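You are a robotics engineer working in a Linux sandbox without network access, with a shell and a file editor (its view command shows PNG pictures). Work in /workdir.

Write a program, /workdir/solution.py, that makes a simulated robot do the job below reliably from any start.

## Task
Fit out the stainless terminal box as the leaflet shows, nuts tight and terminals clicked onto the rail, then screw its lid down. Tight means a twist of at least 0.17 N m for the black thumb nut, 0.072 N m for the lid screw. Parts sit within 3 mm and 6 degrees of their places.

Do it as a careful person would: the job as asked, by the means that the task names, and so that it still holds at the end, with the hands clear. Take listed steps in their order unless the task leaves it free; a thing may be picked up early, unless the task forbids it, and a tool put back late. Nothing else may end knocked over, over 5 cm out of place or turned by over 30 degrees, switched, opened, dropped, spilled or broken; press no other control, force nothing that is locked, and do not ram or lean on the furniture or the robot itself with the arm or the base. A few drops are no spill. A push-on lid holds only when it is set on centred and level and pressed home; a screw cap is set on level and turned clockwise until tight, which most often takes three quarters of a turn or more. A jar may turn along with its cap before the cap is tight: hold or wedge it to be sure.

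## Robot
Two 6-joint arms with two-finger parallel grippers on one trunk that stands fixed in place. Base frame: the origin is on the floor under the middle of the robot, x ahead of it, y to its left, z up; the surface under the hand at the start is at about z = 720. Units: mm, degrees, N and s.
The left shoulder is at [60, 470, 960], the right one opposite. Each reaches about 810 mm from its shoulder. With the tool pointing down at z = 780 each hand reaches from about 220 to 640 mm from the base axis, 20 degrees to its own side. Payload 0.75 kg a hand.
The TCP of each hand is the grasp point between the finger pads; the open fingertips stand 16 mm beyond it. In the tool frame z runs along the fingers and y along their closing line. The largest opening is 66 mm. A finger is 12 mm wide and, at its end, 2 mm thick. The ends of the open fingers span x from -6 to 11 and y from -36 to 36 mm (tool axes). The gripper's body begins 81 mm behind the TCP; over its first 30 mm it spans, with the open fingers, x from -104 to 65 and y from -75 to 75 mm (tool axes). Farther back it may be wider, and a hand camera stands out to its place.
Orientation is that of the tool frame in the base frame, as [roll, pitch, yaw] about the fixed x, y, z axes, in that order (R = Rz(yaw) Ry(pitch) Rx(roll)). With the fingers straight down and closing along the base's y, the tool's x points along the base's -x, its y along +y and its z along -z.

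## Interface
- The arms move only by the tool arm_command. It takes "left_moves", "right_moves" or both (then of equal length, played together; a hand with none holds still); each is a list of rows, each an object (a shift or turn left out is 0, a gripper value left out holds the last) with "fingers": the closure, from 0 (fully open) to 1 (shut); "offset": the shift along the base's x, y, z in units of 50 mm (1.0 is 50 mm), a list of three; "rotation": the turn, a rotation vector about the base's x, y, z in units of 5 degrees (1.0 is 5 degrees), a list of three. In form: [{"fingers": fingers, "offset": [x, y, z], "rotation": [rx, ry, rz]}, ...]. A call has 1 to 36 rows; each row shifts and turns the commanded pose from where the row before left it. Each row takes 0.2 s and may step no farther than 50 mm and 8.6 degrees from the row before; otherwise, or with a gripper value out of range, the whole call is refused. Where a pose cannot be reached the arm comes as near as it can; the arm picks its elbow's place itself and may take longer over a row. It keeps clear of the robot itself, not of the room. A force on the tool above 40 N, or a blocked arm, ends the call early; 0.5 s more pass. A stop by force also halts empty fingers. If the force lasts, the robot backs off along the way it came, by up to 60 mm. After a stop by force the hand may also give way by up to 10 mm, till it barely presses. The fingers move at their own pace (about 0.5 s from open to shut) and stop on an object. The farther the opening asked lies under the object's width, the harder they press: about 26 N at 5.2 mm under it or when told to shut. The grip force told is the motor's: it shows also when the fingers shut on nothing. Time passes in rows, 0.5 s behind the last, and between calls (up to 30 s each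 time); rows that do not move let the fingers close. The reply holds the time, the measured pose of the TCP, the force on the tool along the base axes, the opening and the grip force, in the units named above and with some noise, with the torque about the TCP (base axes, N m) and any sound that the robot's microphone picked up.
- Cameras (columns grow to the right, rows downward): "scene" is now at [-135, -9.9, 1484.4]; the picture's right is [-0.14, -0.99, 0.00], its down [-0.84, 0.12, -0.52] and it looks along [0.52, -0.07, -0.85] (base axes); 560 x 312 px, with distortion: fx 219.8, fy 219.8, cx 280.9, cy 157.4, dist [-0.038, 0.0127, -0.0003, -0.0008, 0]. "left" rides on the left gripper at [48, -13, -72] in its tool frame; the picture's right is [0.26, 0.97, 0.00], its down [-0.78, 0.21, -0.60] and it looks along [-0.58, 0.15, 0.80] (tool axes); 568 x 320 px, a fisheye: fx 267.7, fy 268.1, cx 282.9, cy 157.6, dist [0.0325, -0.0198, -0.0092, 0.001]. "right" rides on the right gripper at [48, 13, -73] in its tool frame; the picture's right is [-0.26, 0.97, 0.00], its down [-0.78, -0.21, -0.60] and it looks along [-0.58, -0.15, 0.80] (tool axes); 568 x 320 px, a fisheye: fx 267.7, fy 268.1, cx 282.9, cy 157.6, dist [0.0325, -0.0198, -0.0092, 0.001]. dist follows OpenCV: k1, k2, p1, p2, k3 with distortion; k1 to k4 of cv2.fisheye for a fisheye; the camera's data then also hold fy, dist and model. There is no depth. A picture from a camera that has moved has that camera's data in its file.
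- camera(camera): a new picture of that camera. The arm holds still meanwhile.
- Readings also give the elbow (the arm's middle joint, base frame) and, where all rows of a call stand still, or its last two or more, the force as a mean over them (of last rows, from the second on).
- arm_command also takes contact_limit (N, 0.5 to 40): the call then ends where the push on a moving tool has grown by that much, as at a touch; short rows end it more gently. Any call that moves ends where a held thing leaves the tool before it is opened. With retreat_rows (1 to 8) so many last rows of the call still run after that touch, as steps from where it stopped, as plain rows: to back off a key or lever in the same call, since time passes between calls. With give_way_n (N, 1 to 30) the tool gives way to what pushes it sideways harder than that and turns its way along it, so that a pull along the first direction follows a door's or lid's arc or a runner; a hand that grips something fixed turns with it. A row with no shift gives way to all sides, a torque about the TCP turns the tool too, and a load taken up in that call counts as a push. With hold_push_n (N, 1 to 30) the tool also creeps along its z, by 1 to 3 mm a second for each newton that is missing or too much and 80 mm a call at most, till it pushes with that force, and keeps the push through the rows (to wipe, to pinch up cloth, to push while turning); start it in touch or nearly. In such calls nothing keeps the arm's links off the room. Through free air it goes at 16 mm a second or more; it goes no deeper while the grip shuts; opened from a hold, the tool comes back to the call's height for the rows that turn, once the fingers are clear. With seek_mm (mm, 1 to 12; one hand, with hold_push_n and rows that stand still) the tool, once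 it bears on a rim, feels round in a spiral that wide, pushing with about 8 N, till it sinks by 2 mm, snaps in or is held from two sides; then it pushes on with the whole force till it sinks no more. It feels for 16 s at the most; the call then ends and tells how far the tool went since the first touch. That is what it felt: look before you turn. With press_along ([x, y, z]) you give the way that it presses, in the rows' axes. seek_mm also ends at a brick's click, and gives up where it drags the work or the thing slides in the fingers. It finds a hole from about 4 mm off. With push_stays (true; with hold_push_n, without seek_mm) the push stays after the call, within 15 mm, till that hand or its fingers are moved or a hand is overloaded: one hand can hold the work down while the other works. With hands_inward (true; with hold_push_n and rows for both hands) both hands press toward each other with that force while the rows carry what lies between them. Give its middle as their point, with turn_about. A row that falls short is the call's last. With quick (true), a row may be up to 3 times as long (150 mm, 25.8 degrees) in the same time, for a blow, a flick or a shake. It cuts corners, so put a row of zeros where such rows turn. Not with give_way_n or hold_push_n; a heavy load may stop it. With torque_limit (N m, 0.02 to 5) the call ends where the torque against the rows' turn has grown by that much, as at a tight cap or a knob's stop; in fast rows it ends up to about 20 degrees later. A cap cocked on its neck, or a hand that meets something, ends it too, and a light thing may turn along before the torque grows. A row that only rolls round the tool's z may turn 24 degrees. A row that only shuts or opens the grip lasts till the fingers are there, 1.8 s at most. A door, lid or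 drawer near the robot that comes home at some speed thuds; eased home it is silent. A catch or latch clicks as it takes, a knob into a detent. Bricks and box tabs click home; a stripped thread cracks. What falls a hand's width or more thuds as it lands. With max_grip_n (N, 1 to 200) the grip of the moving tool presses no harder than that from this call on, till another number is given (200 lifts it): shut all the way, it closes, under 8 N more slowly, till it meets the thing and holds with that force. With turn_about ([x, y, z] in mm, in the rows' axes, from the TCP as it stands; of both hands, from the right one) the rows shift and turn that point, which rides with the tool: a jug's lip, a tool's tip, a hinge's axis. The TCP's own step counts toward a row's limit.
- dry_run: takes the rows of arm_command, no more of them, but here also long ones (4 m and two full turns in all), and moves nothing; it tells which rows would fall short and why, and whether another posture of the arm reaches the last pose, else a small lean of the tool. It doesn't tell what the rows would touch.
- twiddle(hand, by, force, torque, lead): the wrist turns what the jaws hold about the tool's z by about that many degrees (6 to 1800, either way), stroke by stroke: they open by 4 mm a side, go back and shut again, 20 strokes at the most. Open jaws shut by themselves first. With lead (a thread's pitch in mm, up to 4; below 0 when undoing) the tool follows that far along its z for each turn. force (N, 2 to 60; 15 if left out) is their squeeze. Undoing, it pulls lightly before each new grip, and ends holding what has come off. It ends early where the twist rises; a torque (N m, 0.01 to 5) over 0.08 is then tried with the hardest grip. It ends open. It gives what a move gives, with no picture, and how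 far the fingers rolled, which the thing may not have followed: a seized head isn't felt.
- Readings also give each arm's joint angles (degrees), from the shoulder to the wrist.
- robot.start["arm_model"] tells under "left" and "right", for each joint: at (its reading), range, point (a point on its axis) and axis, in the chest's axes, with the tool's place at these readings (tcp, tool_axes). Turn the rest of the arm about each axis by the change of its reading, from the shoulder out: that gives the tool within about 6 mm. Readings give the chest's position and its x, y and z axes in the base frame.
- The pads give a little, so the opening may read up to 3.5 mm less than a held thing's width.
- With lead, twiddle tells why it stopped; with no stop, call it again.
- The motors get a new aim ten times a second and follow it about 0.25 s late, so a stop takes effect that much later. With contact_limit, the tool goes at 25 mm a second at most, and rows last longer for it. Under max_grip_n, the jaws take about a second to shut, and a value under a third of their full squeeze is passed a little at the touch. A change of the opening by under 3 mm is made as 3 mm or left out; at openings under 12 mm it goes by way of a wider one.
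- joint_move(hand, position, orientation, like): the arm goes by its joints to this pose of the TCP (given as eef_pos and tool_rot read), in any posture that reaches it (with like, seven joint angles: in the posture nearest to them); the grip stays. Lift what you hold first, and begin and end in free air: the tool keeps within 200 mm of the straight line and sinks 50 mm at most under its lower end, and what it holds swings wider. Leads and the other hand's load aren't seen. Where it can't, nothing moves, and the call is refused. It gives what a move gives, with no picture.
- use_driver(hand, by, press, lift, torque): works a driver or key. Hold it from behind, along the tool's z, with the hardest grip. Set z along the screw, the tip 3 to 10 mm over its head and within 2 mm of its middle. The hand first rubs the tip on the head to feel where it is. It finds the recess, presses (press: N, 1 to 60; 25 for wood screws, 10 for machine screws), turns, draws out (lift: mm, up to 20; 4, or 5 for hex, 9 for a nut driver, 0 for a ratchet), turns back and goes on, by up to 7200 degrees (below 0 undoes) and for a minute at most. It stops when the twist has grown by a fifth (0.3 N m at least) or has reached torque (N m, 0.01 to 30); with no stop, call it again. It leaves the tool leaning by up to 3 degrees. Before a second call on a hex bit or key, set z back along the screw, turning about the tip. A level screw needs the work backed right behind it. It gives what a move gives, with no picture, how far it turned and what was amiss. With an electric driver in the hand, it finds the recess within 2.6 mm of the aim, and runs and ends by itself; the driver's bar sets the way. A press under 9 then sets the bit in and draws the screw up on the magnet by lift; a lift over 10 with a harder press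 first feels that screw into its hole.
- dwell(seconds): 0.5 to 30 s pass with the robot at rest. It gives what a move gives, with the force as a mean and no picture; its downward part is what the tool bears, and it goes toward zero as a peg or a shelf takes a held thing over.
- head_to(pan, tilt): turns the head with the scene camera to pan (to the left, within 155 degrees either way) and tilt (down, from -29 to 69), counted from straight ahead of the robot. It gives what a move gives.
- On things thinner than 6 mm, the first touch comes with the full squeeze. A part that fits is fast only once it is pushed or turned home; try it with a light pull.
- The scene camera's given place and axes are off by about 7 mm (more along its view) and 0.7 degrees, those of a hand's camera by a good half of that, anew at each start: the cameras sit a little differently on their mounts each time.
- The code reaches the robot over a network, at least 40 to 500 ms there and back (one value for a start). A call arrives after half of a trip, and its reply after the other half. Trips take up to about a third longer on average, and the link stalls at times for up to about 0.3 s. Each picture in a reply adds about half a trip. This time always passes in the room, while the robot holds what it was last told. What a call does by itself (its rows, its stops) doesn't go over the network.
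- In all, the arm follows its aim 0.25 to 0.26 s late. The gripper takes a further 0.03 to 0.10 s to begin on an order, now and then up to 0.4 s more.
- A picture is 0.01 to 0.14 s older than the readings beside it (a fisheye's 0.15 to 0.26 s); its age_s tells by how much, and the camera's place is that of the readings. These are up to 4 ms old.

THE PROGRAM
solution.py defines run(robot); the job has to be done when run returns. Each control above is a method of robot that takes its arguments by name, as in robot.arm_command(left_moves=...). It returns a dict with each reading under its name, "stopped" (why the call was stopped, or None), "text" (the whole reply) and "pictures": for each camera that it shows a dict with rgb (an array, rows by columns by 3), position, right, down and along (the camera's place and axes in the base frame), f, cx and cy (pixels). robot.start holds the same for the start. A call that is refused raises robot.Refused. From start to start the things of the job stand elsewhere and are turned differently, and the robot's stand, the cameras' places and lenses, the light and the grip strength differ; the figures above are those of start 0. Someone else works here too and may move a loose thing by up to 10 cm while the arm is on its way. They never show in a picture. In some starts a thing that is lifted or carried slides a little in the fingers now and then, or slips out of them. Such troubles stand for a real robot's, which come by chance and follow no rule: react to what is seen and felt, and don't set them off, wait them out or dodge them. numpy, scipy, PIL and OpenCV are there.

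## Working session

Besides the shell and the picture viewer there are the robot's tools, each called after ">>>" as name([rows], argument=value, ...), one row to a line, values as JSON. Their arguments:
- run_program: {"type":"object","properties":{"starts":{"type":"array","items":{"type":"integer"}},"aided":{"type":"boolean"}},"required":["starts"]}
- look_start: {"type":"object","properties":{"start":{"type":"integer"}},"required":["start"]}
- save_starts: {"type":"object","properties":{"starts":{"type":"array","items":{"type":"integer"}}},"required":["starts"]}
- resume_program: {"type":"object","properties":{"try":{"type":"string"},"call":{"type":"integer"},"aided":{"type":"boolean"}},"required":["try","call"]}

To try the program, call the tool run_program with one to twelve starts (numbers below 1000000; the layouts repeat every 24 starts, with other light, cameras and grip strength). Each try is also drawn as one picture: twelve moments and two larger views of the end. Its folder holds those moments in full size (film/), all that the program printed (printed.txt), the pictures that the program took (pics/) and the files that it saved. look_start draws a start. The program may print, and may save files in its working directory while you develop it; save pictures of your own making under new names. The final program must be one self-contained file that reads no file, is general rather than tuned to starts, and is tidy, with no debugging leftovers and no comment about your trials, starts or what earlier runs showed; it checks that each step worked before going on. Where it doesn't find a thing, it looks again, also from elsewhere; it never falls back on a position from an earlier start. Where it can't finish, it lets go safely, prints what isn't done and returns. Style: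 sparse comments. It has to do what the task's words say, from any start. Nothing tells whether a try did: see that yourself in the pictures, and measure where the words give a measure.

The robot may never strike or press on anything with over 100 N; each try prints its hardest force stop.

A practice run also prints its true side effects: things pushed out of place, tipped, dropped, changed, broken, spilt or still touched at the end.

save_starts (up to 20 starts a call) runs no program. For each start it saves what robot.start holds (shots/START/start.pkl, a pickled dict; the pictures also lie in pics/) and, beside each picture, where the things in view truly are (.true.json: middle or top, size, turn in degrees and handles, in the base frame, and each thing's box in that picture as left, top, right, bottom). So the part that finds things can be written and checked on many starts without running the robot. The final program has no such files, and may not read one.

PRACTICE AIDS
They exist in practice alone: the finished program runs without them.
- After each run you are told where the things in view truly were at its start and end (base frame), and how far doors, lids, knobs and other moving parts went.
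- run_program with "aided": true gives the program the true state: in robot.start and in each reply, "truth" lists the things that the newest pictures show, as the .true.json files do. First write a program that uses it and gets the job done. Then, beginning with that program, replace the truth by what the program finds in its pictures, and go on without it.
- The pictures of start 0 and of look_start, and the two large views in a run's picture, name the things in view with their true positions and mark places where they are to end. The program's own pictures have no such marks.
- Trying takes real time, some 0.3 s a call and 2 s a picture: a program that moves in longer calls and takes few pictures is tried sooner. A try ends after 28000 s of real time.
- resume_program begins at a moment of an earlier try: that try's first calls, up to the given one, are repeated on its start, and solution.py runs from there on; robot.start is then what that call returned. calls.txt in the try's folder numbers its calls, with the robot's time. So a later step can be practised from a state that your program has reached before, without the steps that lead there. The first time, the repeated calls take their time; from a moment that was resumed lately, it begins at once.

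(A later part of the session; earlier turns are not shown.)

```bash
cd /workdir; grep -v "   line\|anchor" runs/023_start97/log.txt | awk '/STEP tighten_nut/{f=1} f' | cut -c1-170 | head -110
```

```text
158 448 STEP tighten_nut (-78, 0)
158 448 STEP start_nut (-78, 0)
158 448  PICK thumb nut [310 -238 734] right cost 0.4 lean 10 w 24 final True square True
159 455   go r [39 23 112 6 52 18] [-1.0 1.6 -1.5 0.3 -0.1 -0.1]
160 455   look r 1.4s fing 0.99/0/168 thumb 0.93/1/79 box 0.89/1/328 mount 0.96/6/81 rail 0.92/1/108 screw 0.93/0/60 green 0.70/0/20 blue  0.85/1/75 grey  0.87/1/157 grey
161 459    jaws 35.0 -> 35.0 0.1N
163 462    settle True [-0.9 -1.4 -0.5 0.1 0.0 -0.1]
164 463    settle True [0.1 -1.0 1.0 -0.2 0.3 -0.1]
165 464    jaws 0.0 -> 22.1 32.7N
167 472   go r [45 55 50 9 67 130] [-2.0 0.9 2.5 -0.2 -0.0 0.3]
168 472   look r 0.5s box 0.75/3/231 thumb 0.82/0/79 mount 0.96/3/180 rail 0.96/2/195 inhand [-0.7 0.1 0.8 -0.3 -0.2 0.0]
171 478    settle False [-0.9 -0.6 -2.3 -0.4 -0.1 -0.1]
172 478   look r 0.4s box 0.89/9/189 thumb 0.74/0/72 mount 0.98/6/174 rail 0.94/4/221 inhand [-0.4 0.1 0.6 -0.2 0.2 0.1]
172 478    settle True [-0.6 -0.5 -0.9 -0.1 -0.1 -0.3]
173 480   lower to 6.5: True h 5.8 [-0.2 -1.1 5.8 -0.3 0.1 0.0]
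174 481   lower to 0.0: True h -0.3 [-0.4 -0.9 -0.3 -0.3 0.2 0.1]
175 483    jaws 31.0 -> 30.9 0.0N
176 485 DONE start_nut (-78, 0) lags [-0.27 0.20 -0.14 0.19 0.17 -0.05] [0.16 -0.09 0.30 -0.09 -0.37 0.15]
176 485 STATE 176 
176 485  STROKE right cost 4.6 span 72 gcost 2.0 lean -20
177 495   go r [41 60 43 21 73 -87] [0.1 -1.3 0.2 -0.0 0.8 -0.1]
178 495   look r 0.3s fing 0.69/0/168 box 0.79/13/209 mount 0.94/4/63 rail 0.83/1/100 lid 0.78/1/89 
181 499    settle True [-0.6 0.5 -0.2 -1.0 -1.0 0.5]
183 506    stroke lim 0.00 (True, False) tw -0.010 Mz 0.060 lag6 1.01 w 22.8 at 10/10 low 36.9 back 36.4
184 508    settle True [0.9 -0.4 0.5 0.5 0.3 -0.3]
186 515    stroke lim 0.00 (True, False) tw 0.010 Mz 0.060 lag6 0.74 w 21.4 at 10/10 low 37.7 back 37.0
186 515    settle True [-0.5 -1.4 -0.4 0.0 0.1 0.0]
188 522    stroke lim 0.00 (True, False) tw -0.004 Mz 0.110 lag6 0.24 w 22.4 at 10/10 low 36.8 back 37.0
188 522    settle True [-0.9 0.7 -0.4 -0.1 0.3 0.1]
190 529    stroke lim 0.00 (True, False) tw -0.037 Mz 0.070 lag6 0.60 w 21.4 at 10/10 low 37.0 back 37.7
190 529    settle True [-0.3 0.6 0.2 -0.2 -0.3 0.1]
192 537    stroke lim 0.00 (True, False) tw -0.013 Mz 0.070 lag6 0.44 w 21.4 at 10/10 low 37.7 back 35.5
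195 540    settle False [1.7 1.4 -0.3 0.0 -0.0 0.1]
197 547    stroke lim 0.00 (True, False) tw -0.015 Mz 0.070 lag6 0.61 w 22.8 at 10/10 low 36.0 back 36.3
197 547    settle True [-1.4 0.2 -1.2 0.4 -0.0 -0.0]
199 554    stroke lim 0.00 (True, False) tw -0.000 Mz 0.070 lag6 0.15 w 21.1 at 10/10 low 36.4 back 35.1
202 558    settle False [2.6 -0.5 -0.0 1.3 0.2 0.1]
204 565    stroke lim 0.00 (True, False) tw 0.024 Mz 0.040 lag6 0.55 w 22.1 at 10/10 low 37.4 back 37.8
207 568    settle True [-0.8 1.0 -1.2 -0.8 -0.2 0.1]
209 575    stroke lim 0.00 (True, False) tw -0.018 Mz 0.060 lag6 0.87 w 22.4 at 10/10 low 35.5 back 38.5
209 575    settle True [-0.2 -0.2 1.0 0.0 0.0 -0.0]
211 582    stroke lim 0.00 (True, False) tw 0.027 Mz 0.060 lag6 0.81 w 21.1 at 10/10 low 38.8 back 37.8
211 582    settle True [0.8 0.1 0.3 -0.1 -0.0 -0.0]
213 589    stroke lim 0.00 (True, False) tw 0.077 Mz 0.020 lag6 0.64 w 22.4 at 10/10 low 37.9 back 38.3
213 589    settle True [-1.1 0.6 0.9 0.3 -0.1 -0.0]
215 596    stroke lim 0.00 (True, False) tw -0.084 Mz 0.070 lag6 1.14 w 21.4 at 10/10 low 38.5 back 36.2
215 596    settle True [-1.1 -1.5 -1.3 0.1 -0.0 0.0]
217 604    stroke lim 0.00 (True, False) tw -0.016 Mz 0.090 lag6 0.76 w 21.4 at 10/10 low 36.0 back 34.4
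219 606    settle True [0.4 -0.1 -0.4 -0.5 -0.3 0.1]
221 613    stroke lim 0.00 (True, False) tw 0.023 Mz 0.040 lag6 0.65 w 22.8 at 10/10 low 37.1 back 38.2
221 613    settle True [-0.0 0.4 0.7 0.0 -0.1 -0.0]
223 620    stroke lim 0.00 (True, False) tw -0.016 Mz 0.040 lag6 0.76 w 21.4 at 10/10 low 38.2 back 36.9
223 620    settle True [0.9 -0.9 -0.6 0.1 0.0 0.1]
225 628    stroke lim 0.00 (True, False) tw 0.044 Mz 0.060 lag6 0.79 w 21.8 at 10/10 low 36.9 back 37.4
225 628    settle True [-1.1 1.3 -0.1 0.1 0.2 -0.1]
227 635    stroke lim 0.00 (True, False) tw -0.037 Mz 0.070 lag6 1.12 w 21.8 at 10/10 low 37.5 back 38.2
227 635    settle True [0.4 0.2 0.7 -0.0 -0.2 0.0]
229 642    stroke lim 0.00 (True, False) tw 0.033 Mz 0.040 lag6 0.11 w 21.1 at 10/10 low 38.3 back 38.6
229 642    settle True [-0.5 -0.5 1.1 -0.1 0.1 0.0]
231 649    stroke lim 0.00 (True, False) tw -0.019 Mz 0.090 lag6 1.26 w 22.4 at 10/10 low 38.3 back 36.9
231 649    settle True [0.4 -0.5 -0.6 0.2 -0.1 0.2]
233 656    stroke lim 0.00 (True, False) tw 0.004 Mz 0.050 lag6 0.64 w 21.4 at 10/10 low 36.8 back 36.4
234 657    settle True [0.8 -1.2 0.1 0.4 0.5 -0.3]
236 664    stroke lim 0.00 (True, False) tw -0.002 Mz 0.090 lag6 0.27 w 21.4 at 10/10 low 37.8 back 36.5
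236 664    settle True [0.7 1.0 -1.0 -0.0 -0.1 -0.2]
238 671    stroke lim 0.00 (True, False) tw 0.030 Mz 0.060 lag6 0.74 w 22.4 at 10/10 low 36.8 back 37.5
238 671    settle True [1.3 -0.7 0.0 -0.0 0.0 -0.1]
240 678    stroke lim 0.00 (True, False) tw 0.024 Mz 0.070 lag6 0.67 w 21.1 at 10/10 low 37.3 back 38.1
240 678    settle True [-0.8 1.0 0.6 0.1 -0.1 0.0]
242 686    stroke lim 0.00 (True, False) tw 0.025 Mz 0.040 lag6 0.88 w 21.4 at 10/10 low 38.6 back 37.2
242 686    settle True [0.4 -0.5 -0.2 -0.1 0.1 -0.1]
244 693    stroke lim 0.00 (True, False) tw 0.030 Mz 0.030 lag6 1.29 w 21.4 at 10/10 low 37.3 back 37.8
244 693    settle True [0.2 0.0 0.4 0.3 -0.1 0.1]
246 700    stroke lim 0.00 (True, False) tw 0.047 Mz 0.050 lag6 0.82 w 21.8 at 10/10 low 38.2 back 37.0
246 700    settle True [-0.3 -0.4 -0.4 -0.4 -0.1 -0.1]
248 707    stroke lim 0.00 (True, False) tw -0.050 Mz 0.080 lag6 1.18 w 21.8 at 10/10 low 37.3 back 36.9
248 707    settle True [-0.2 0.6 -0.5 0.2 0.3 0.1]
250 714    stroke lim 0.00 (True, False) tw -0.081 Mz 0.120 lag6 1.21 w 21.1 at 10/10 low 37.1 back 38.1
250 714    settle True [1.5 0.2 0.6 0.1 -0.0 0.0]
252 721    stroke lim 0.00 (True, False) tw 0.007 Mz 0.080 lag6 1.00 w 22.4 at 10/10 low 38.0 back 38.5
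252 721    settle True [-0.2 0.5 1.0 -0.0 -0.2 0.0]
254 728    stroke lim 0.00 (True, False) tw -0.084 Mz 0.180 lag6 1.25 w 21.1 at 10/10 low 38.6 back 38.0
254 728    settle True [0.6 0.3 0.5 -0.1 -0.2 0.0]
255 731   TEXT arm_command stopped in row 9 (right hand): the held thing left the tool; the commanded pose is now the measured one stopped in row 9 (right hand): the held
256 732    jaws 31.0 -> 30.9 0.0N
258 736    stroke lim 0.00 (False, False) tw 0.024 Mz -0.050 lag6 32.09 w 0.0 at 7/10 low 42.1 back 38.7
259 736   look r 0.2s fing 0.67/1/168 box 0.75/9/115 mount 0.96/4/56 rail 0.82/19/100 lid 0.74/2/44 
259 736    settle True [-1.0 0.7 1.3 0.0 -0.1 -0.1]
260 740   TEXT arm_command stopped in row 10 (right hand): the held thing left the tool; the commanded pose is now the measured one stopped in row 10 (right hand): the he
261 742    jaws 31.0 -> 30.9 0.1N
263 746    stroke lim 0.00 (False, False) tw -0.003 Mz -0.020 lag6 19.76 w 0.0 at 8/10 low 42.0 back 37.1
264 746   look r 0.2s fing 0.64/0/168 box 0.70/7/111 mount 0.96/4/59 rail 0.80/10/106 lid 0.66/0/38 
264 746    settle True [-0.5 -1.1 0.3 -0.1 0.2 0.2]
265 750   TEXT arm_command stopped in row 10 (right hand): the held thing left the tool; the commanded pose is now the measured one stopped in row 10 (right hand): the he
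266 751    jaws 31.0 -> 30.9 0.0N
268 756    stroke lim 0.00 (False, False) tw 0.036 Mz -0.040 lag6 16.04 w 0.0 at 9/10 low 41.9 back 36.9
269 756   look r 0.2s fing! 0.58/0/167 box 0.68/17/109 mount 0.96/5/58 rail 0.85/4/90 lid 0.68/0/36 
269 756    settle True [-1.4 -1.2 -0.8 0.2 0.3 -0.3]
270 760   TEXT arm_command stopped in row 11 (right hand): the held thing left the tool; the commanded pose is now the measured one stopped in row 11 (right hand): the he
271 762    jaws 31.0 -> 30.9 0.2N
273 766    stroke lim 0.00 (False, False) tw 0.050 Mz -0.060 lag6 6.92 w 0.0 at 9/10 low 42.1 back 34.6
274 766   look r 0.2s fing! 0.56/0/168 box 0.85/9/101 mount 0.94/3/60 rail 0.82/2/85 lid 0.68/1/29 
275 769 TROUBLE in tighten_nut : the fingers do not get hold of the thumb nut
277 772 STEP tighten_nut (-78, 0)
277 772  STROKE right cost 4.7 span 72 gcost 2.0 lean -15
278 776   go r [43 61 39 16 76 -86] [-1.8 0.0 -3.0 -0.2 -0.0 0.3]
279 776   look r 0.2s fing 0.66/1/168 box 0.84/8/214 mount 0.93/1/64 rail 0.86/6/105 lid 0.83/1/110 
282 780    settle True [-0.4 0.7 -1.4 -0.0 -0.7 -0.0]
283 784   TEXT arm_command stopped in row 11 (right hand): the held thing left the tool; the commanded pose is now the measured one stopped in row 11 (right hand): the he
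284 785    jaws 31.0 -> 30.9 0.1N
```

```bash
cd /workdir && grep -v "   line\|anchor\|settle" runs/023_start113/log.txt | awk '/STEP fit_rail/{f=1} f' | cut -c1-190 | head -70; echo; grep -v "   line\|anchor\|settle" runs/023_start100/log.txt | awk '/STEP fit_entry 45/{f=1} f' | cut -c1-190 | head -50
```

```text
75 223 STEP fit_rail
75 223  PICK rail [198 -30 737] left cost 17.5 lean -25 w 3 final False square True
77 237   go l [-60 41 83 -27 68 124] [-2.1 -0.5 -0.2 -0.1 0.2 -0.1]
78 237   look l 0.8s fing 0.97/3/166 rail 0.77/3/512 cable 0.96/4/97 thumb 0.96/2/68 
79 240    jaws 14.0 -> 13.5 0.0N
82 244    jaws 0.0 -> 3.2 32.5N
83 244  SET [298 271 720] lean -25
85 256   go l [-58 21 126 45 34 -115] [-0.3 -0.6 -0.9 -0.1 -0.1 0.0]
86 256   look l 0.5s rail! 0.36/11/456 box 0.81/13/365 inhand [-0.2 0.0 -0.5 -0.0 0.2 0.0]
87 256   look l 0.7s rail 0.45/21/383 box 0.81/12/372 inhand [11.0 -0.2 -5.0 -2.4 32.1 -1.7]
90 261    jaws 14.0 -> 14.3 0.1N
92 263   look l 0.9s rail 0.76/6/509 box 0.79/12/399 lid 0.99/2/109 mount 0.94/2/48 
92 263  PICK rail [281 267 737] left cost 3.1 lean 5 w 35 final True square True
93 269   go l [-44 16 127 2 41 25] [0.1 0.0 -1.3 0.2 0.2 0.2]
94 269   look l 0.8s fing 1.00/0/165 rail 0.93/1/292 lid 1.00/1/201 box 0.95/6/213 cable 0.96/1/35 
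95 272    jaws 46.0 -> 45.9 0.0N
98 276    jaws 0.0 -> 34.3 32.5N
100 278   TEXT arm_command stopped in row 1 (left hand): the held thing left the tool; the commanded pose is now the measured one stopped in row 1 (left hand): the held thing left the tool; 
100 278 TROUBLE in go : stopped in row 1 (left hand): the held thing left the tool; the commanded pose is now the measured one
103 282    jaws 0.0 -> 0.0 24.4N
104 283    jaws 66.0 -> 65.9 0.2N
104 283 STEP fit_rail
105 288   go l [-65 34 69 -4 78 120] [-1.1 -0.2 0.8 -0.2 0.0 0.2]
106 288   look l 0.4s fing 0.82/1/166 box 0.75/1/31 cable 0.90/4/156 green 0.98/0/93 blue  0.89/0/115 grey  0.92/0/108 thumb 0.92/0/90 
108 301   go r [28 16 106 53 68 73] [1.1 0.0 -1.3 -0.3 0.5 -0.3]
109 301   look r 0.9s fing 0.94/1/170 box 0.70/4/343 mount 0.91/3/235 screw 1.00/0/47 green 0.97/1/88 grey  0.76/0/100 blue  0.91/1/130 green 0.89/0/75 cable 0.86/1/188 grey  0.85/0/97 lid s
110 306   go r [58 5 93 12 62 146] [-1.4 0.1 -2.2 -0.2 0.3 0.3]
111 306   look r 0.6s fing 1.00/0/170 box 0.84/2/320 mount 0.91/1/234 drive 0.88/3/128 cable 0.78/0/80 green 0.83/4/103 blue  0.94/1/85 
111 306  PEER [183 -63 725] False
113 315   go l [-16 18 110 -46 70 -61] [-2.5 -0.5 -1.4 0.4 -0.1 -0.2]
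114 315   look l 2.3s fing 0.99/1/166 box 0.90/5/383 lid 0.99/2/97 mount 1.00/2/19 thumb 0.91/3/85 lid s 1.00/5/39 rail 0.95/0/411 +rail[280 267 737] 
114 315  PICK rail [280 267 737] left cost 2.1 lean -0 w 35 final True square True
115 324   go l [-42 13 131 -3 35 31] [1.0 -0.2 0.4 -0.0 0.1 0.5]
116 324   look l 0.9s fing 1.00/1/166 rail 0.87/1/289 lid 1.00/1/192 box 0.94/5/305 cable 0.96/1/78 
117 326    jaws 46.0 -> 45.9 0.1N
121 332    jaws 0.0 -> 34.3 33.2N
123 336   TEXT arm_command stopped in row 12 (left hand): the held thing left the tool; the commanded pose is now the measured one stopped in row 12 (left hand): the held thing left the tool
123 336 TROUBLE in go : stopped in row 12 (left hand): the held thing left the tool; the commanded pose is now the measured one
126 340    jaws 0.0 -> 0.0 25.8N
127 341    jaws 66.0 -> 65.9 0.0N
127 341 STEP fit_rail
128 343   go l [-56 13 99 -4 93 6] [-0.7 -2.2 -1.1 -0.3 -0.1 0.0]
129 343   look l 1.8s fing 0.96/1/166 box 0.79/2/533 lid 0.95/12/499 mount 0.81/2/142 cable 0.89/2/119 thumb 0.99/1/68 
130 349   go l [-52 -10 117 22 79 71] [0.9 0.9 0.5 -0.3 -0.1 0.2]
131 349   look l 1.7s fing 0.97/1/166 lid 0.99/1/202 box 0.71/2/315 thumb 0.96/1/69 rail 0.66/5/236 +rail[343 180 737] 
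131 349  PEER [273 257 725] True
131 349  PICK rail [343 180 737] left cost 0.8 lean 0 w 35 final True square True
132 355   go l [-45 27 106 -2 47 30] [0.7 -0.4 -0.8 0.3 0.1 -0.3]
133 355   look l 1.1s fing 1.00/0/166 rail 0.56/3/212 box 0.68/10/477 lid 0.87/1/67 mount 0.86/5/175 thumb 0.85/1/108 green 0.91/1/45 
134 357    jaws 46.0 -> 45.9 0.0N
137 361    jaws 0.0 -> 24.6 33.5N
138 362    jaws 50.0 -> 49.7 0.1N
140 364   look l 6.8s fing 0.92/1/166 box 0.65/5/401 lid 0.92/1/67 mount 0.89/4/164 thumb 0.83/1/106 
140 364 TROUBLE in pick : the fingers missed the rail
140 364 STEP fit_rail
142 380   go r [-1 -13 147 50 64 56] [0.9 -1.1 -0.3 0.4 0.3 -0.1]
143 380   look r 0.6s fing 0.88/0/170 screw 1.00/1/80 grey  0.88/3/100 blue  0.90/1/113 grey  0.90/1/69 green 0.92/0/125 white 0.86/0/29 grey  0.86/1/79 lid s 0.67/3/37 
144 384   go r [42 5 107 4 76 159] [0.1 2.2 -1.2 0.4 -0.9 0.3]
145 384   look r 0.7s fing 0.92/0/170 drive 0.87/2/122 blue  0.82/2/114 green 0.95/1/65 grey  0.70/0/125 lid s! 0.51/3/45 lid s 0.68/0/45 
146 390   go r [50 10 103 25 101 45] [1.2 -0.1 1.2 0.1 0.3 -0.2]
147 390   look r 0.6s fing 0.93/0/170 box 0.88/2/210 mount! 0.55/0/23 blue  0.74/2/97 green 0.97/0/97 grey  0.78/0/107 cable 0.85/1/17 green 0.97/1/74 lid s 0.68/2/40 
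147 390  PEER [151 -265 725] False
148 396   go r [75 45 63 33 28 128] [-4.6 1.7 2.9 1.0 0.2 0.3]
149 396   look r 0.3s fing 0.99/0/170 box 0.93/1/106 lid 0.90/4/251 thumb 0.98/3/77 
151 407   go l [-32 5 116 -28 70 -93] [-2.4 -1.3 -3.8 0.3 -0.0 -0.5]
152 407   look l 2.4s fing 0.73/1/167 box 0.59/1/124 lid 0.94/2/105 
153 413   go l [-15 -3 127 -42 89 -37] [-0.6 0.2 3.1 -0.2 -0.2 -0.1]
154 413   look l 0.4s fing 0.93/0/167 box 0.85/1/252 lid 1.00/0/19 mount 0.99/3/71 thumb 0.98/1/54 
154 413  PEER [151 250 725] False
155 416   go l [-27 14 120 -60 40 -57] [0.2 0.9 -1.8 0.0 0.4 0.4]

1049 2309 STEP fit_entry 45
1049 2309  PICK cable entry [504 -262 737] right cost 6.6 lean 10 w 38 final False square True
1052 2325   go r [32 38 85 -12 57 -83] [0.6 -1.9 -1.1 -0.1 -0.2 -0.2]
1053 2325   look r 1.0s fing 0.99/1/170 cable 0.73/0/181 screw 1.00/1/80 box 0.96/3/128 lid s 0.58/10/66 lid s! 0.52/2/51 lid s 0.58/1/48 
1054 2327    jaws 49.0 -> 49.0 0.0N
1057 2332    jaws 0.0 -> 36.9 30.2N
1058 2333  SET [371 -161 720] lean 10
1059 2339   TEXT arm_command stopped in row 29 (right hand): the held thing left the tool; the commanded pose is now the measured one heard: thud / stopped in row 29 (right hand): the held t
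1059 2339 TROUBLE in go : stopped in row 29 (right hand): the held thing left the tool; the commanded pose is now the measured one
1062 2343    jaws 0.0 -> 0.0 23.2N
1063 2344    jaws 66.0 -> 66.1 0.1N
1063 2344 STEP fit_entry 45
1064 2347   go r [46 34 89 21 90 34] [0.1 0.1 -0.5 -0.4 0.2 0.3]
1065 2347   look r 0.3s fing 1.00/1/170 box 0.93/2/47 lid s 0.66/7/45 
1066 2352   go r [70 25 88 -14 94 -24] [-0.4 0.6 -0.8 -0.0 0.0 -0.1]
1067 2352   look r 0.8s fing 0.79/1/170 box 0.78/0/58 drive 0.71/2/97 screw 0.98/0/125 lid s 0.61/4/43 lid s 0.61/1/42 lid s 0.57/1/48 
1068 2358   go r [69 15 113 -19 57 -81] [-0.1 -0.4 -0.4 -0.1 0.1 -0.4]
1069 2358   look r 0.3s fing 0.89/2/170 box 0.56/1/185 
1069 2358  PEER [219 -177 725] False
1070 2361   go r [54 26 100 -47 57 -72] [-0.1 -0.5 -0.1 -0.0 0.2 0.0]
1071 2361   look r 2.2s fing 0.95/1/170 drive 0.83/1/99 box 0.76/8/341 screw 0.98/1/107 lid s! 0.51/3/36 lid s 0.71/0/37 lid s 0.93/1/19 cable 0.69/1/202 +cable entry[520 -120 739] 
1071 2361  PEER [496 -261 725] True
1071 2361  MAKE ROOM cable entry False
1072 2371   go r [59 37 90 -64 53 -87] [-1.1 -0.2 -0.4 -0.1 -0.1 0.1]
1073 2371   look r 2.4s fing 0.95/1/170 box 0.57/5/505 mount 0.87/1/168 drive 1.00/0/17 rail 0.83/1/35 screw 0.94/2/105 white 0.97/1/20 green 0.97/0/29 red t 0.85/1/36 blue  0.70/2/43 blue  
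1074 2379   go r [37 22 93 -5 51 -52] [-0.5 0.7 -0.9 -0.1 0.0 0.1]
1075 2379   look r 2.6s fing 0.96/2/170 box 0.59/4/602 screw 0.99/1/65 mount 0.92/1/170 white 0.74/4/96 green 0.83/0/39 red t 0.82/0/35 blue  0.56/0/36 blue  0.78/0/33 grey ! 0.44/0/33 grey 
1076 2386   go r [49 35 74 -14 69 7] [0.8 -0.1 0.1 0.0 0.2 0.1]
1077 2386   look r 2.1s fing 0.86/1/170 box 0.64/6/286 mount 0.83/2/56 rail 0.78/0/16 screw 0.99/0/128 white 0.79/1/44 lid s! 0.55/1/49 lid s 0.72/1/52 
1077 2386  PEER [520 -120 739] False
1077 2386  REVIEWED cable entry None
1077 2386 TROUBLE in fetch : the cable entry cannot be brought to its place
1077 2386 STEP fit_entry 45
1078 2392   go r [64 35 72 17 76 39] [-1.3 0.8 1.3 -0.0 -0.3 0.0]
1079 2392   look r 1.1s fing 1.00/2/170 box 0.80/2/439 mount 0.69/0/26 rail 0.86/1/27 cable 0.75/1/177 white 0.97/3/67 green 0.95/2/64 red t 0.87/3/62 blue  0.66/4/61 blue ! 0.46/1/58 grey !
1080 2398   go r [64 31 82 26 67 96] [2.4 -0.0 -0.9 -0.1 -0.0 0.0]
1081 2398   look r 0.7s fing 0.99/1/170 box 0.89/2/179 
1082 2403   go r [64 9 108 21 44 153] [0.7 -1.1 -0.0 0.3 -0.1 -0.1]
1083 2403   look r 0.4s fing 1.00/2/170 box 0.80/1/187 lid s 0.57/0/29 
1083 2403  PEER [207 16 725] False
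1084 2407   go r [56 5 126 -8 67 148] [0.3 -0.9 0.1 0.1 0.1 0.2]
1085 2407   look r 0.4s fing 0.89/2/170 drive 0.71/1/69 lid s! 0.54/4/47 lid s 0.61/1/47 
1086 2410   go r [37 -10 139 4 59 94] [0.3 1.0 0.6 0.1 -0.1 0.2]
1087 2410   look r 0.6s fing 0.93/1/170 lid s 0.72/9/53 lid s! 0.42/0/43 lid s 0.72/4/33 
1088 2414   go r [21 -10 138 14 67 39] [-1.4 0.1 -2.4 -0.3 0.6 -0.2]
1089 2414   look r 0.5s fing 0.99/2/170 drive! 0.54/0/50 
1089 2414  PEER [204 -369 725] False
1090 2418   go r [22 -2 129 15 46 19] [0.4 0.3 0.3 -0.3 -0.0 0.1]
1091 2418   look r 1.6s fing 1.00/1/170 drive 0.66/2/120 box 0.84/1/248 screw 0.96/0/84 white 0.93/4/59 green 0.75/1/31 red t 0.88/0/34 blue ! 0.45/1/34 blue  0.73/0/24 lid s! 0.44/1/46 lid 
1092 2426   go r [37 8 117 -9 50 -37] [1.3 -1.3 1.9 -0.0 -0.3 -0.5]
```

View /workdir/runs/023_start113/film.png

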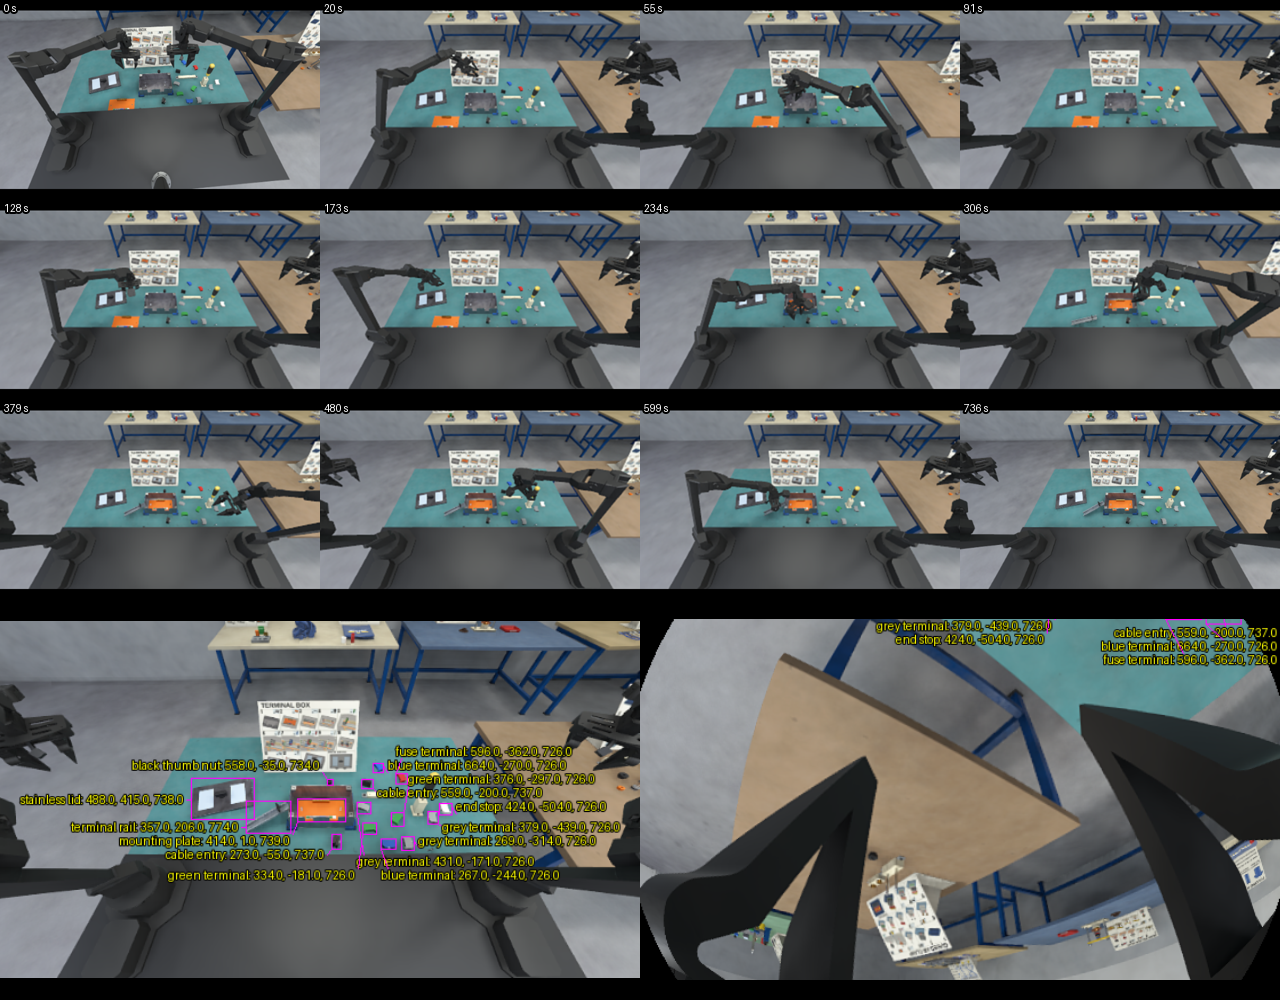

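```bash
cd /workdir && grep "PICK\|SET\|DRAG\|SLID\|+cable\|REVIEW\|TROUBLE\|jaws 0" runs/023_start100/log.txt | awk '$1>1077' | sed 's/look.*+cable/+cable/' | cut -c1-130 | head -40; echo; for s in 99 100 107 113 119 116 105 108; do awk -v s=$s '/PICK|STROKE/{p=$0} /jaws 0.0 ->/{j=$0} /   jaws 0/{} /TROUBLE in go|TROUBLE in line|TROUBLE in set_down|TROUBLE in pick|TROUBLE in settle/{print s": "substr(p,1,100)" || "substr(j,1,40)" || "substr($0,1,60)}' runs/023_start$s/log.txt; done; for s in 97 99 100 103 105 107 108 110 114 116 119; do awk -v s=$s '/STEP tighten_nut/{f=1} /STEP fit_term/{f=0} f&&/STEP start_nut/{n=0;d=0} f&&/STROKE/{for(i=1;i<=NF;i++) if($i=="span") sp=$(i+1)} f&&/stroke lim/{ if(!d&&($0~/True, True/||$0~/False, False/)){printf "%s:%.1f(%s) ",s,n/360,($0~/True, True/?"T":"miss"); d=1} n+=sp-6}' runs/023_start$s/log.txt; done
```

```text
1139 2578   +cable entry[520 -119 739] 
1139 2578  PICK cable entry [520 -119 739] right cost 0.4 lean -10 w 35 final False square False
1147 2600    jaws 0.0 -> 32.7 29.5N
1148 2602  SET [286 6 739] lean -10
1157 2624   +cable entry[302 -0 739] 
1157 2624  REVIEWED cable entry [302 -0 739]
1157 2624 TROUBLE in fetch : the cable entry cannot be brought to its place
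1159 2634   +cable entry[302 -0 739] 
1159 2634  REVIEWED cable entry [302 -0 739]
1159 2634 TROUBLE in fetch : the cable entry cannot be brought to its place
1161 2643   +cable entry[302 -0 739] 
1161 2643  REVIEWED cable entry [302 -0 739]
1161 2643 TROUBLE in fetch : the cable entry cannot be brought to its place
1163 2652   +cable entry[302 -0 739] 
1163 2652  REVIEWED cable entry [302 -0 739]
1163 2652 TROUBLE in fetch : the cable entry cannot be brought to its place
1165 2660   +cable entry[302 0 739] 
1165 2660  REVIEWED cable entry [302 0 739]
1165 2660 TROUBLE in fetch : the cable entry cannot be brought to its place
1167 2670   +cable entry[301 -0 739] 
1167 2670  REVIEWED cable entry [301 -0 739]
1167 2670 TROUBLE in fetch : the cable entry cannot be brought to its place

99: 48 185  PICK mounting plate [340 419 730] left cost 0.5 lean 10 w 12 final True square True || 55 206    jaws 0.0 -> 12.6 32.5N || 57 210 TROUBLE in go : stopped in row 4 (left hand): the hel
99: 1022 2277  PICK lid screw [304 64 723] left cost 8.2 lean -14 w 8 final False square False || 1034 2311    jaws 0.0 -> 2.4 31.9N || 1036 2315 TROUBLE in go : stopped in row 4 (left hand): the 
99: 1558 3166  PICK lid screw [290 -57 723] right cost 12.7 lean 1 w 8 final False square True || 1567 3181    jaws 0.0 -> 0.0 22.0N || 1570 3184 TROUBLE in pick : the fingers missed the lid screw
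100: 437 1106  PICK grey terminal [255 -353 726] right cost 17.3 lean 20 w 48 final False square True || 444 1127    jaws 0.0 -> 46.7 29.8N || 446 1134 TROUBLE in go : stopped in row 21 (right hand): the
100: 894 2003  PICK green terminal [505 -438 726] right cost 19.4 lean -0 w 28 final False square True || 900 2018    jaws 0.0 -> 27.0 29.7N || 903 2032 TROUBLE in go : stopped in row 15 (right hand): the
100: 1049 2309  PICK cable entry [504 -262 737] right cost 6.6 lean 10 w 38 final False square True || 1057 2332    jaws 0.0 -> 36.9 30.2N || 1059 2339 TROUBLE in go : stopped in row 29 (right hand): th
107: 817 1736  PICK white terminal [381 -247 726] right cost 16.7 lean 0 w 48 final False square True || 824 1754    jaws 0.0 -> 46.8 29.3N || 826 1759 TROUBLE in go : stopped in row 18 (right hand): the
113: 92 263  PICK rail [281 267 737] left cost 3.1 lean 5 w 35 final True square True || 98 276    jaws 0.0 -> 34.3 32.5N || 100 278 TROUBLE in go : stopped in row 1 (left hand): the he
113: 114 315  PICK rail [280 267 737] left cost 2.1 lean -0 w 35 final True square True || 121 332    jaws 0.0 -> 34.3 33.2N || 123 336 TROUBLE in go : stopped in row 12 (left hand): the h
113: 131 349  PICK rail [343 180 737] left cost 0.8 lean 0 w 35 final True square True || 137 361    jaws 0.0 -> 24.6 33.5N || 140 364 TROUBLE in pick : the fingers missed the rail
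113: 200 555  PICK rail [352 184 737] left cost 1.2 lean -0 w 35 final True square True || 207 570    jaws 0.0 -> 24.8 33.2N || 210 572 TROUBLE in pick : the fingers missed the rail
113: 216 594  PICK rail [356 185 737] left cost 1.5 lean 0 w 35 final True square True || 222 606    jaws 0.0 -> 24.8 33.5N || 225 609 TROUBLE in pick : the fingers missed the rail
113: 231 630  PICK rail [362 189 737] left cost 5.2 lean -15 w 35 final True square True || 238 646    jaws 0.0 -> 25.7 33.3N || 241 648 TROUBLE in pick : the fingers missed the rail
113: 243 660  PICK rail [359 188 737] left cost 2.8 lean -0 w 35 final True square True || 250 678    jaws 0.0 -> 28.1 33.0N || 253 681 TROUBLE in pick : the fingers missed the rail
113: 261 708  PICK rail [357 188 737] left cost 3.0 lean -0 w 35 final True square True || 267 722    jaws 0.0 -> 25.9 33.1N || 270 725 TROUBLE in pick : the fingers missed the rail
116: 981 2051  PICK cable entry [615 -60 737] right cost 10.5 lean 15 w 39 final False square False || 990 2075    jaws 0.0 -> 41.8 32.0N || 993 2078 TROUBLE in pick : the fingers missed the cable entr
97:5.5(miss) 99:5.7(T) 99:5.7(T) 100:5.7(T) 100:5.3(miss) 103:5.7(T) 103:5.7(T) 105:5.7(T) 105:5.7(T) 107:6.0(T) 107:5.8(T) 108:5.7(T) 108:5.7(T) 110:6.0(T) 110:5.7(T) 114:5.7(T) 114:5.8(T) 116:5.7(T) 116:5.3(T) 119:5.0(miss) 119:5.7(T) 
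```

```bash
cd /workdir && ls runs/023_start100/ov/*.pkl | tail -5; grep "+cable" runs/023_start100/log.txt | awk '$1>1060{print $1}' | tr '\n' ' '; python - <<'E'
import cv2,numpy as np,subprocess
ns=[int(x) for x in subprocess.getoutput("grep '+cable' /workdir/runs/023_start100/log.txt | awk '$1>1060{print $1}'").split()]
ims=[cv2.resize(cv2.imread(f'/workdir/runs/023_start100/ov/{n:04d}.jpg'),(852,480)) for n in (ns[0],ns[-1])]+[cv2.resize(cv2.imread(f'/workdir/runs/023_start113/ov/{n:04d}.jpg'),(852,480)) for n in (131,133)]
cv2.imwrite('/workdir/v/a.png',np.vstack([np.hstack(ims[:2]),np.hstack(ims[2:])]))
E
cat src/f_see.py | sed -n '/^def recognise/,/^def held_screw/p'
```

```text
1071 1139 1157 1159 1161 1163 1165 1167 def recognise(view, kind, evidence, hidden, centre, area, level=TABLE):
    """Score and pose of the resting part that best explains the blob at a pixel."""
    model = kind.model
    span = model.radius * view.f[0] / view.distance(view.on_level(centre, level + model.middle[2])) * (1.15 if view.fisheye else 1.4)
    slide = int(3 + 0.35 * span)
    patch = Patch(view, evidence, hidden, centre, int(1.15 * span) + slide + 3)
    tried = []
    for n, rest in enumerate(kind.rests):
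        z = level + apply(rest, model.middle)[2]
        place = view.on_level(centre, z)
        upright = abs(rest[2, 2]) > 0.99
        yaws = np.arange(0, 360 / len(kind.twins) if upright else 360, 12 if model.radius < 40 else 5)[:1 if upright and kind.twins is ANY_TURN else None]
        for yaw in yaws:
            T = shift(place[0], place[1], level) @ spin(z=yaw) @ rest
            if yaw == 0 and area < 0.3 * view.silhouette(model, T, patch.corner, patch.size).sum():
                break
            score, moved = patch.match(model, T, slide)
            tried.append((score - 0.04 * min(n, 1) - 0.03 * (rest[2, 2] < -0.9), shift(*view.on_level(centre + moved, z) - place) @ T))
            if yaw == 60 and max(t[0] for t in tried[-6:]) < 0.35 and kind.model.radius < 40:
                break
    best = (0.0, None)
    for score, T in sorted(tried, key=lambda t: -t[0])[:4]:
        points = edge_points(view, model, T, view.screens)
        if score > 0.45 and len(points[0]) >= 12:
            fit = Fit(view, T, points, spread(4, 4, 0.3, 0.3, 0.3, 8))
            better = patch.match(model, fit.pose)[0]
            total = (0.6 * max(better, score - 0.03) + 0.4 * fit.quality) - 0.03 * (abs(T[2, 2] - kind.rests[0][2, 2]) > 0.5) - 0.06 * (T[2, 2] < -0.9)
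            if fit.quality > 0.7 * kind.clarity:
                best = max(best, (total, fit.pose if better > score - 0.08 else T), key=lambda b: b[0])
    return best


def blobs(evidence, hidden, least):
    """Middle and area of each patch of evidence, the largest first."""
    mask = cv2.morphologyEx(((evidence > 0.5) & ~hidden).astype(np.uint8), cv2.MORPH_CLOSE, np.ones((3, 3), np.uint8))
    _, labels, stats, middles = cv2.connectedComponentsWithStats(mask)
    order = [i for i in np.argsort(-stats[:, 4]) if i and stats[i, 4] >= least]
    return [(middles[i], labels == i) for i in order[:25]]


def held_screw(view, screw, random):ls: cannot access 'runs/023_start100/ov/*.pkl': No such file or directory
```

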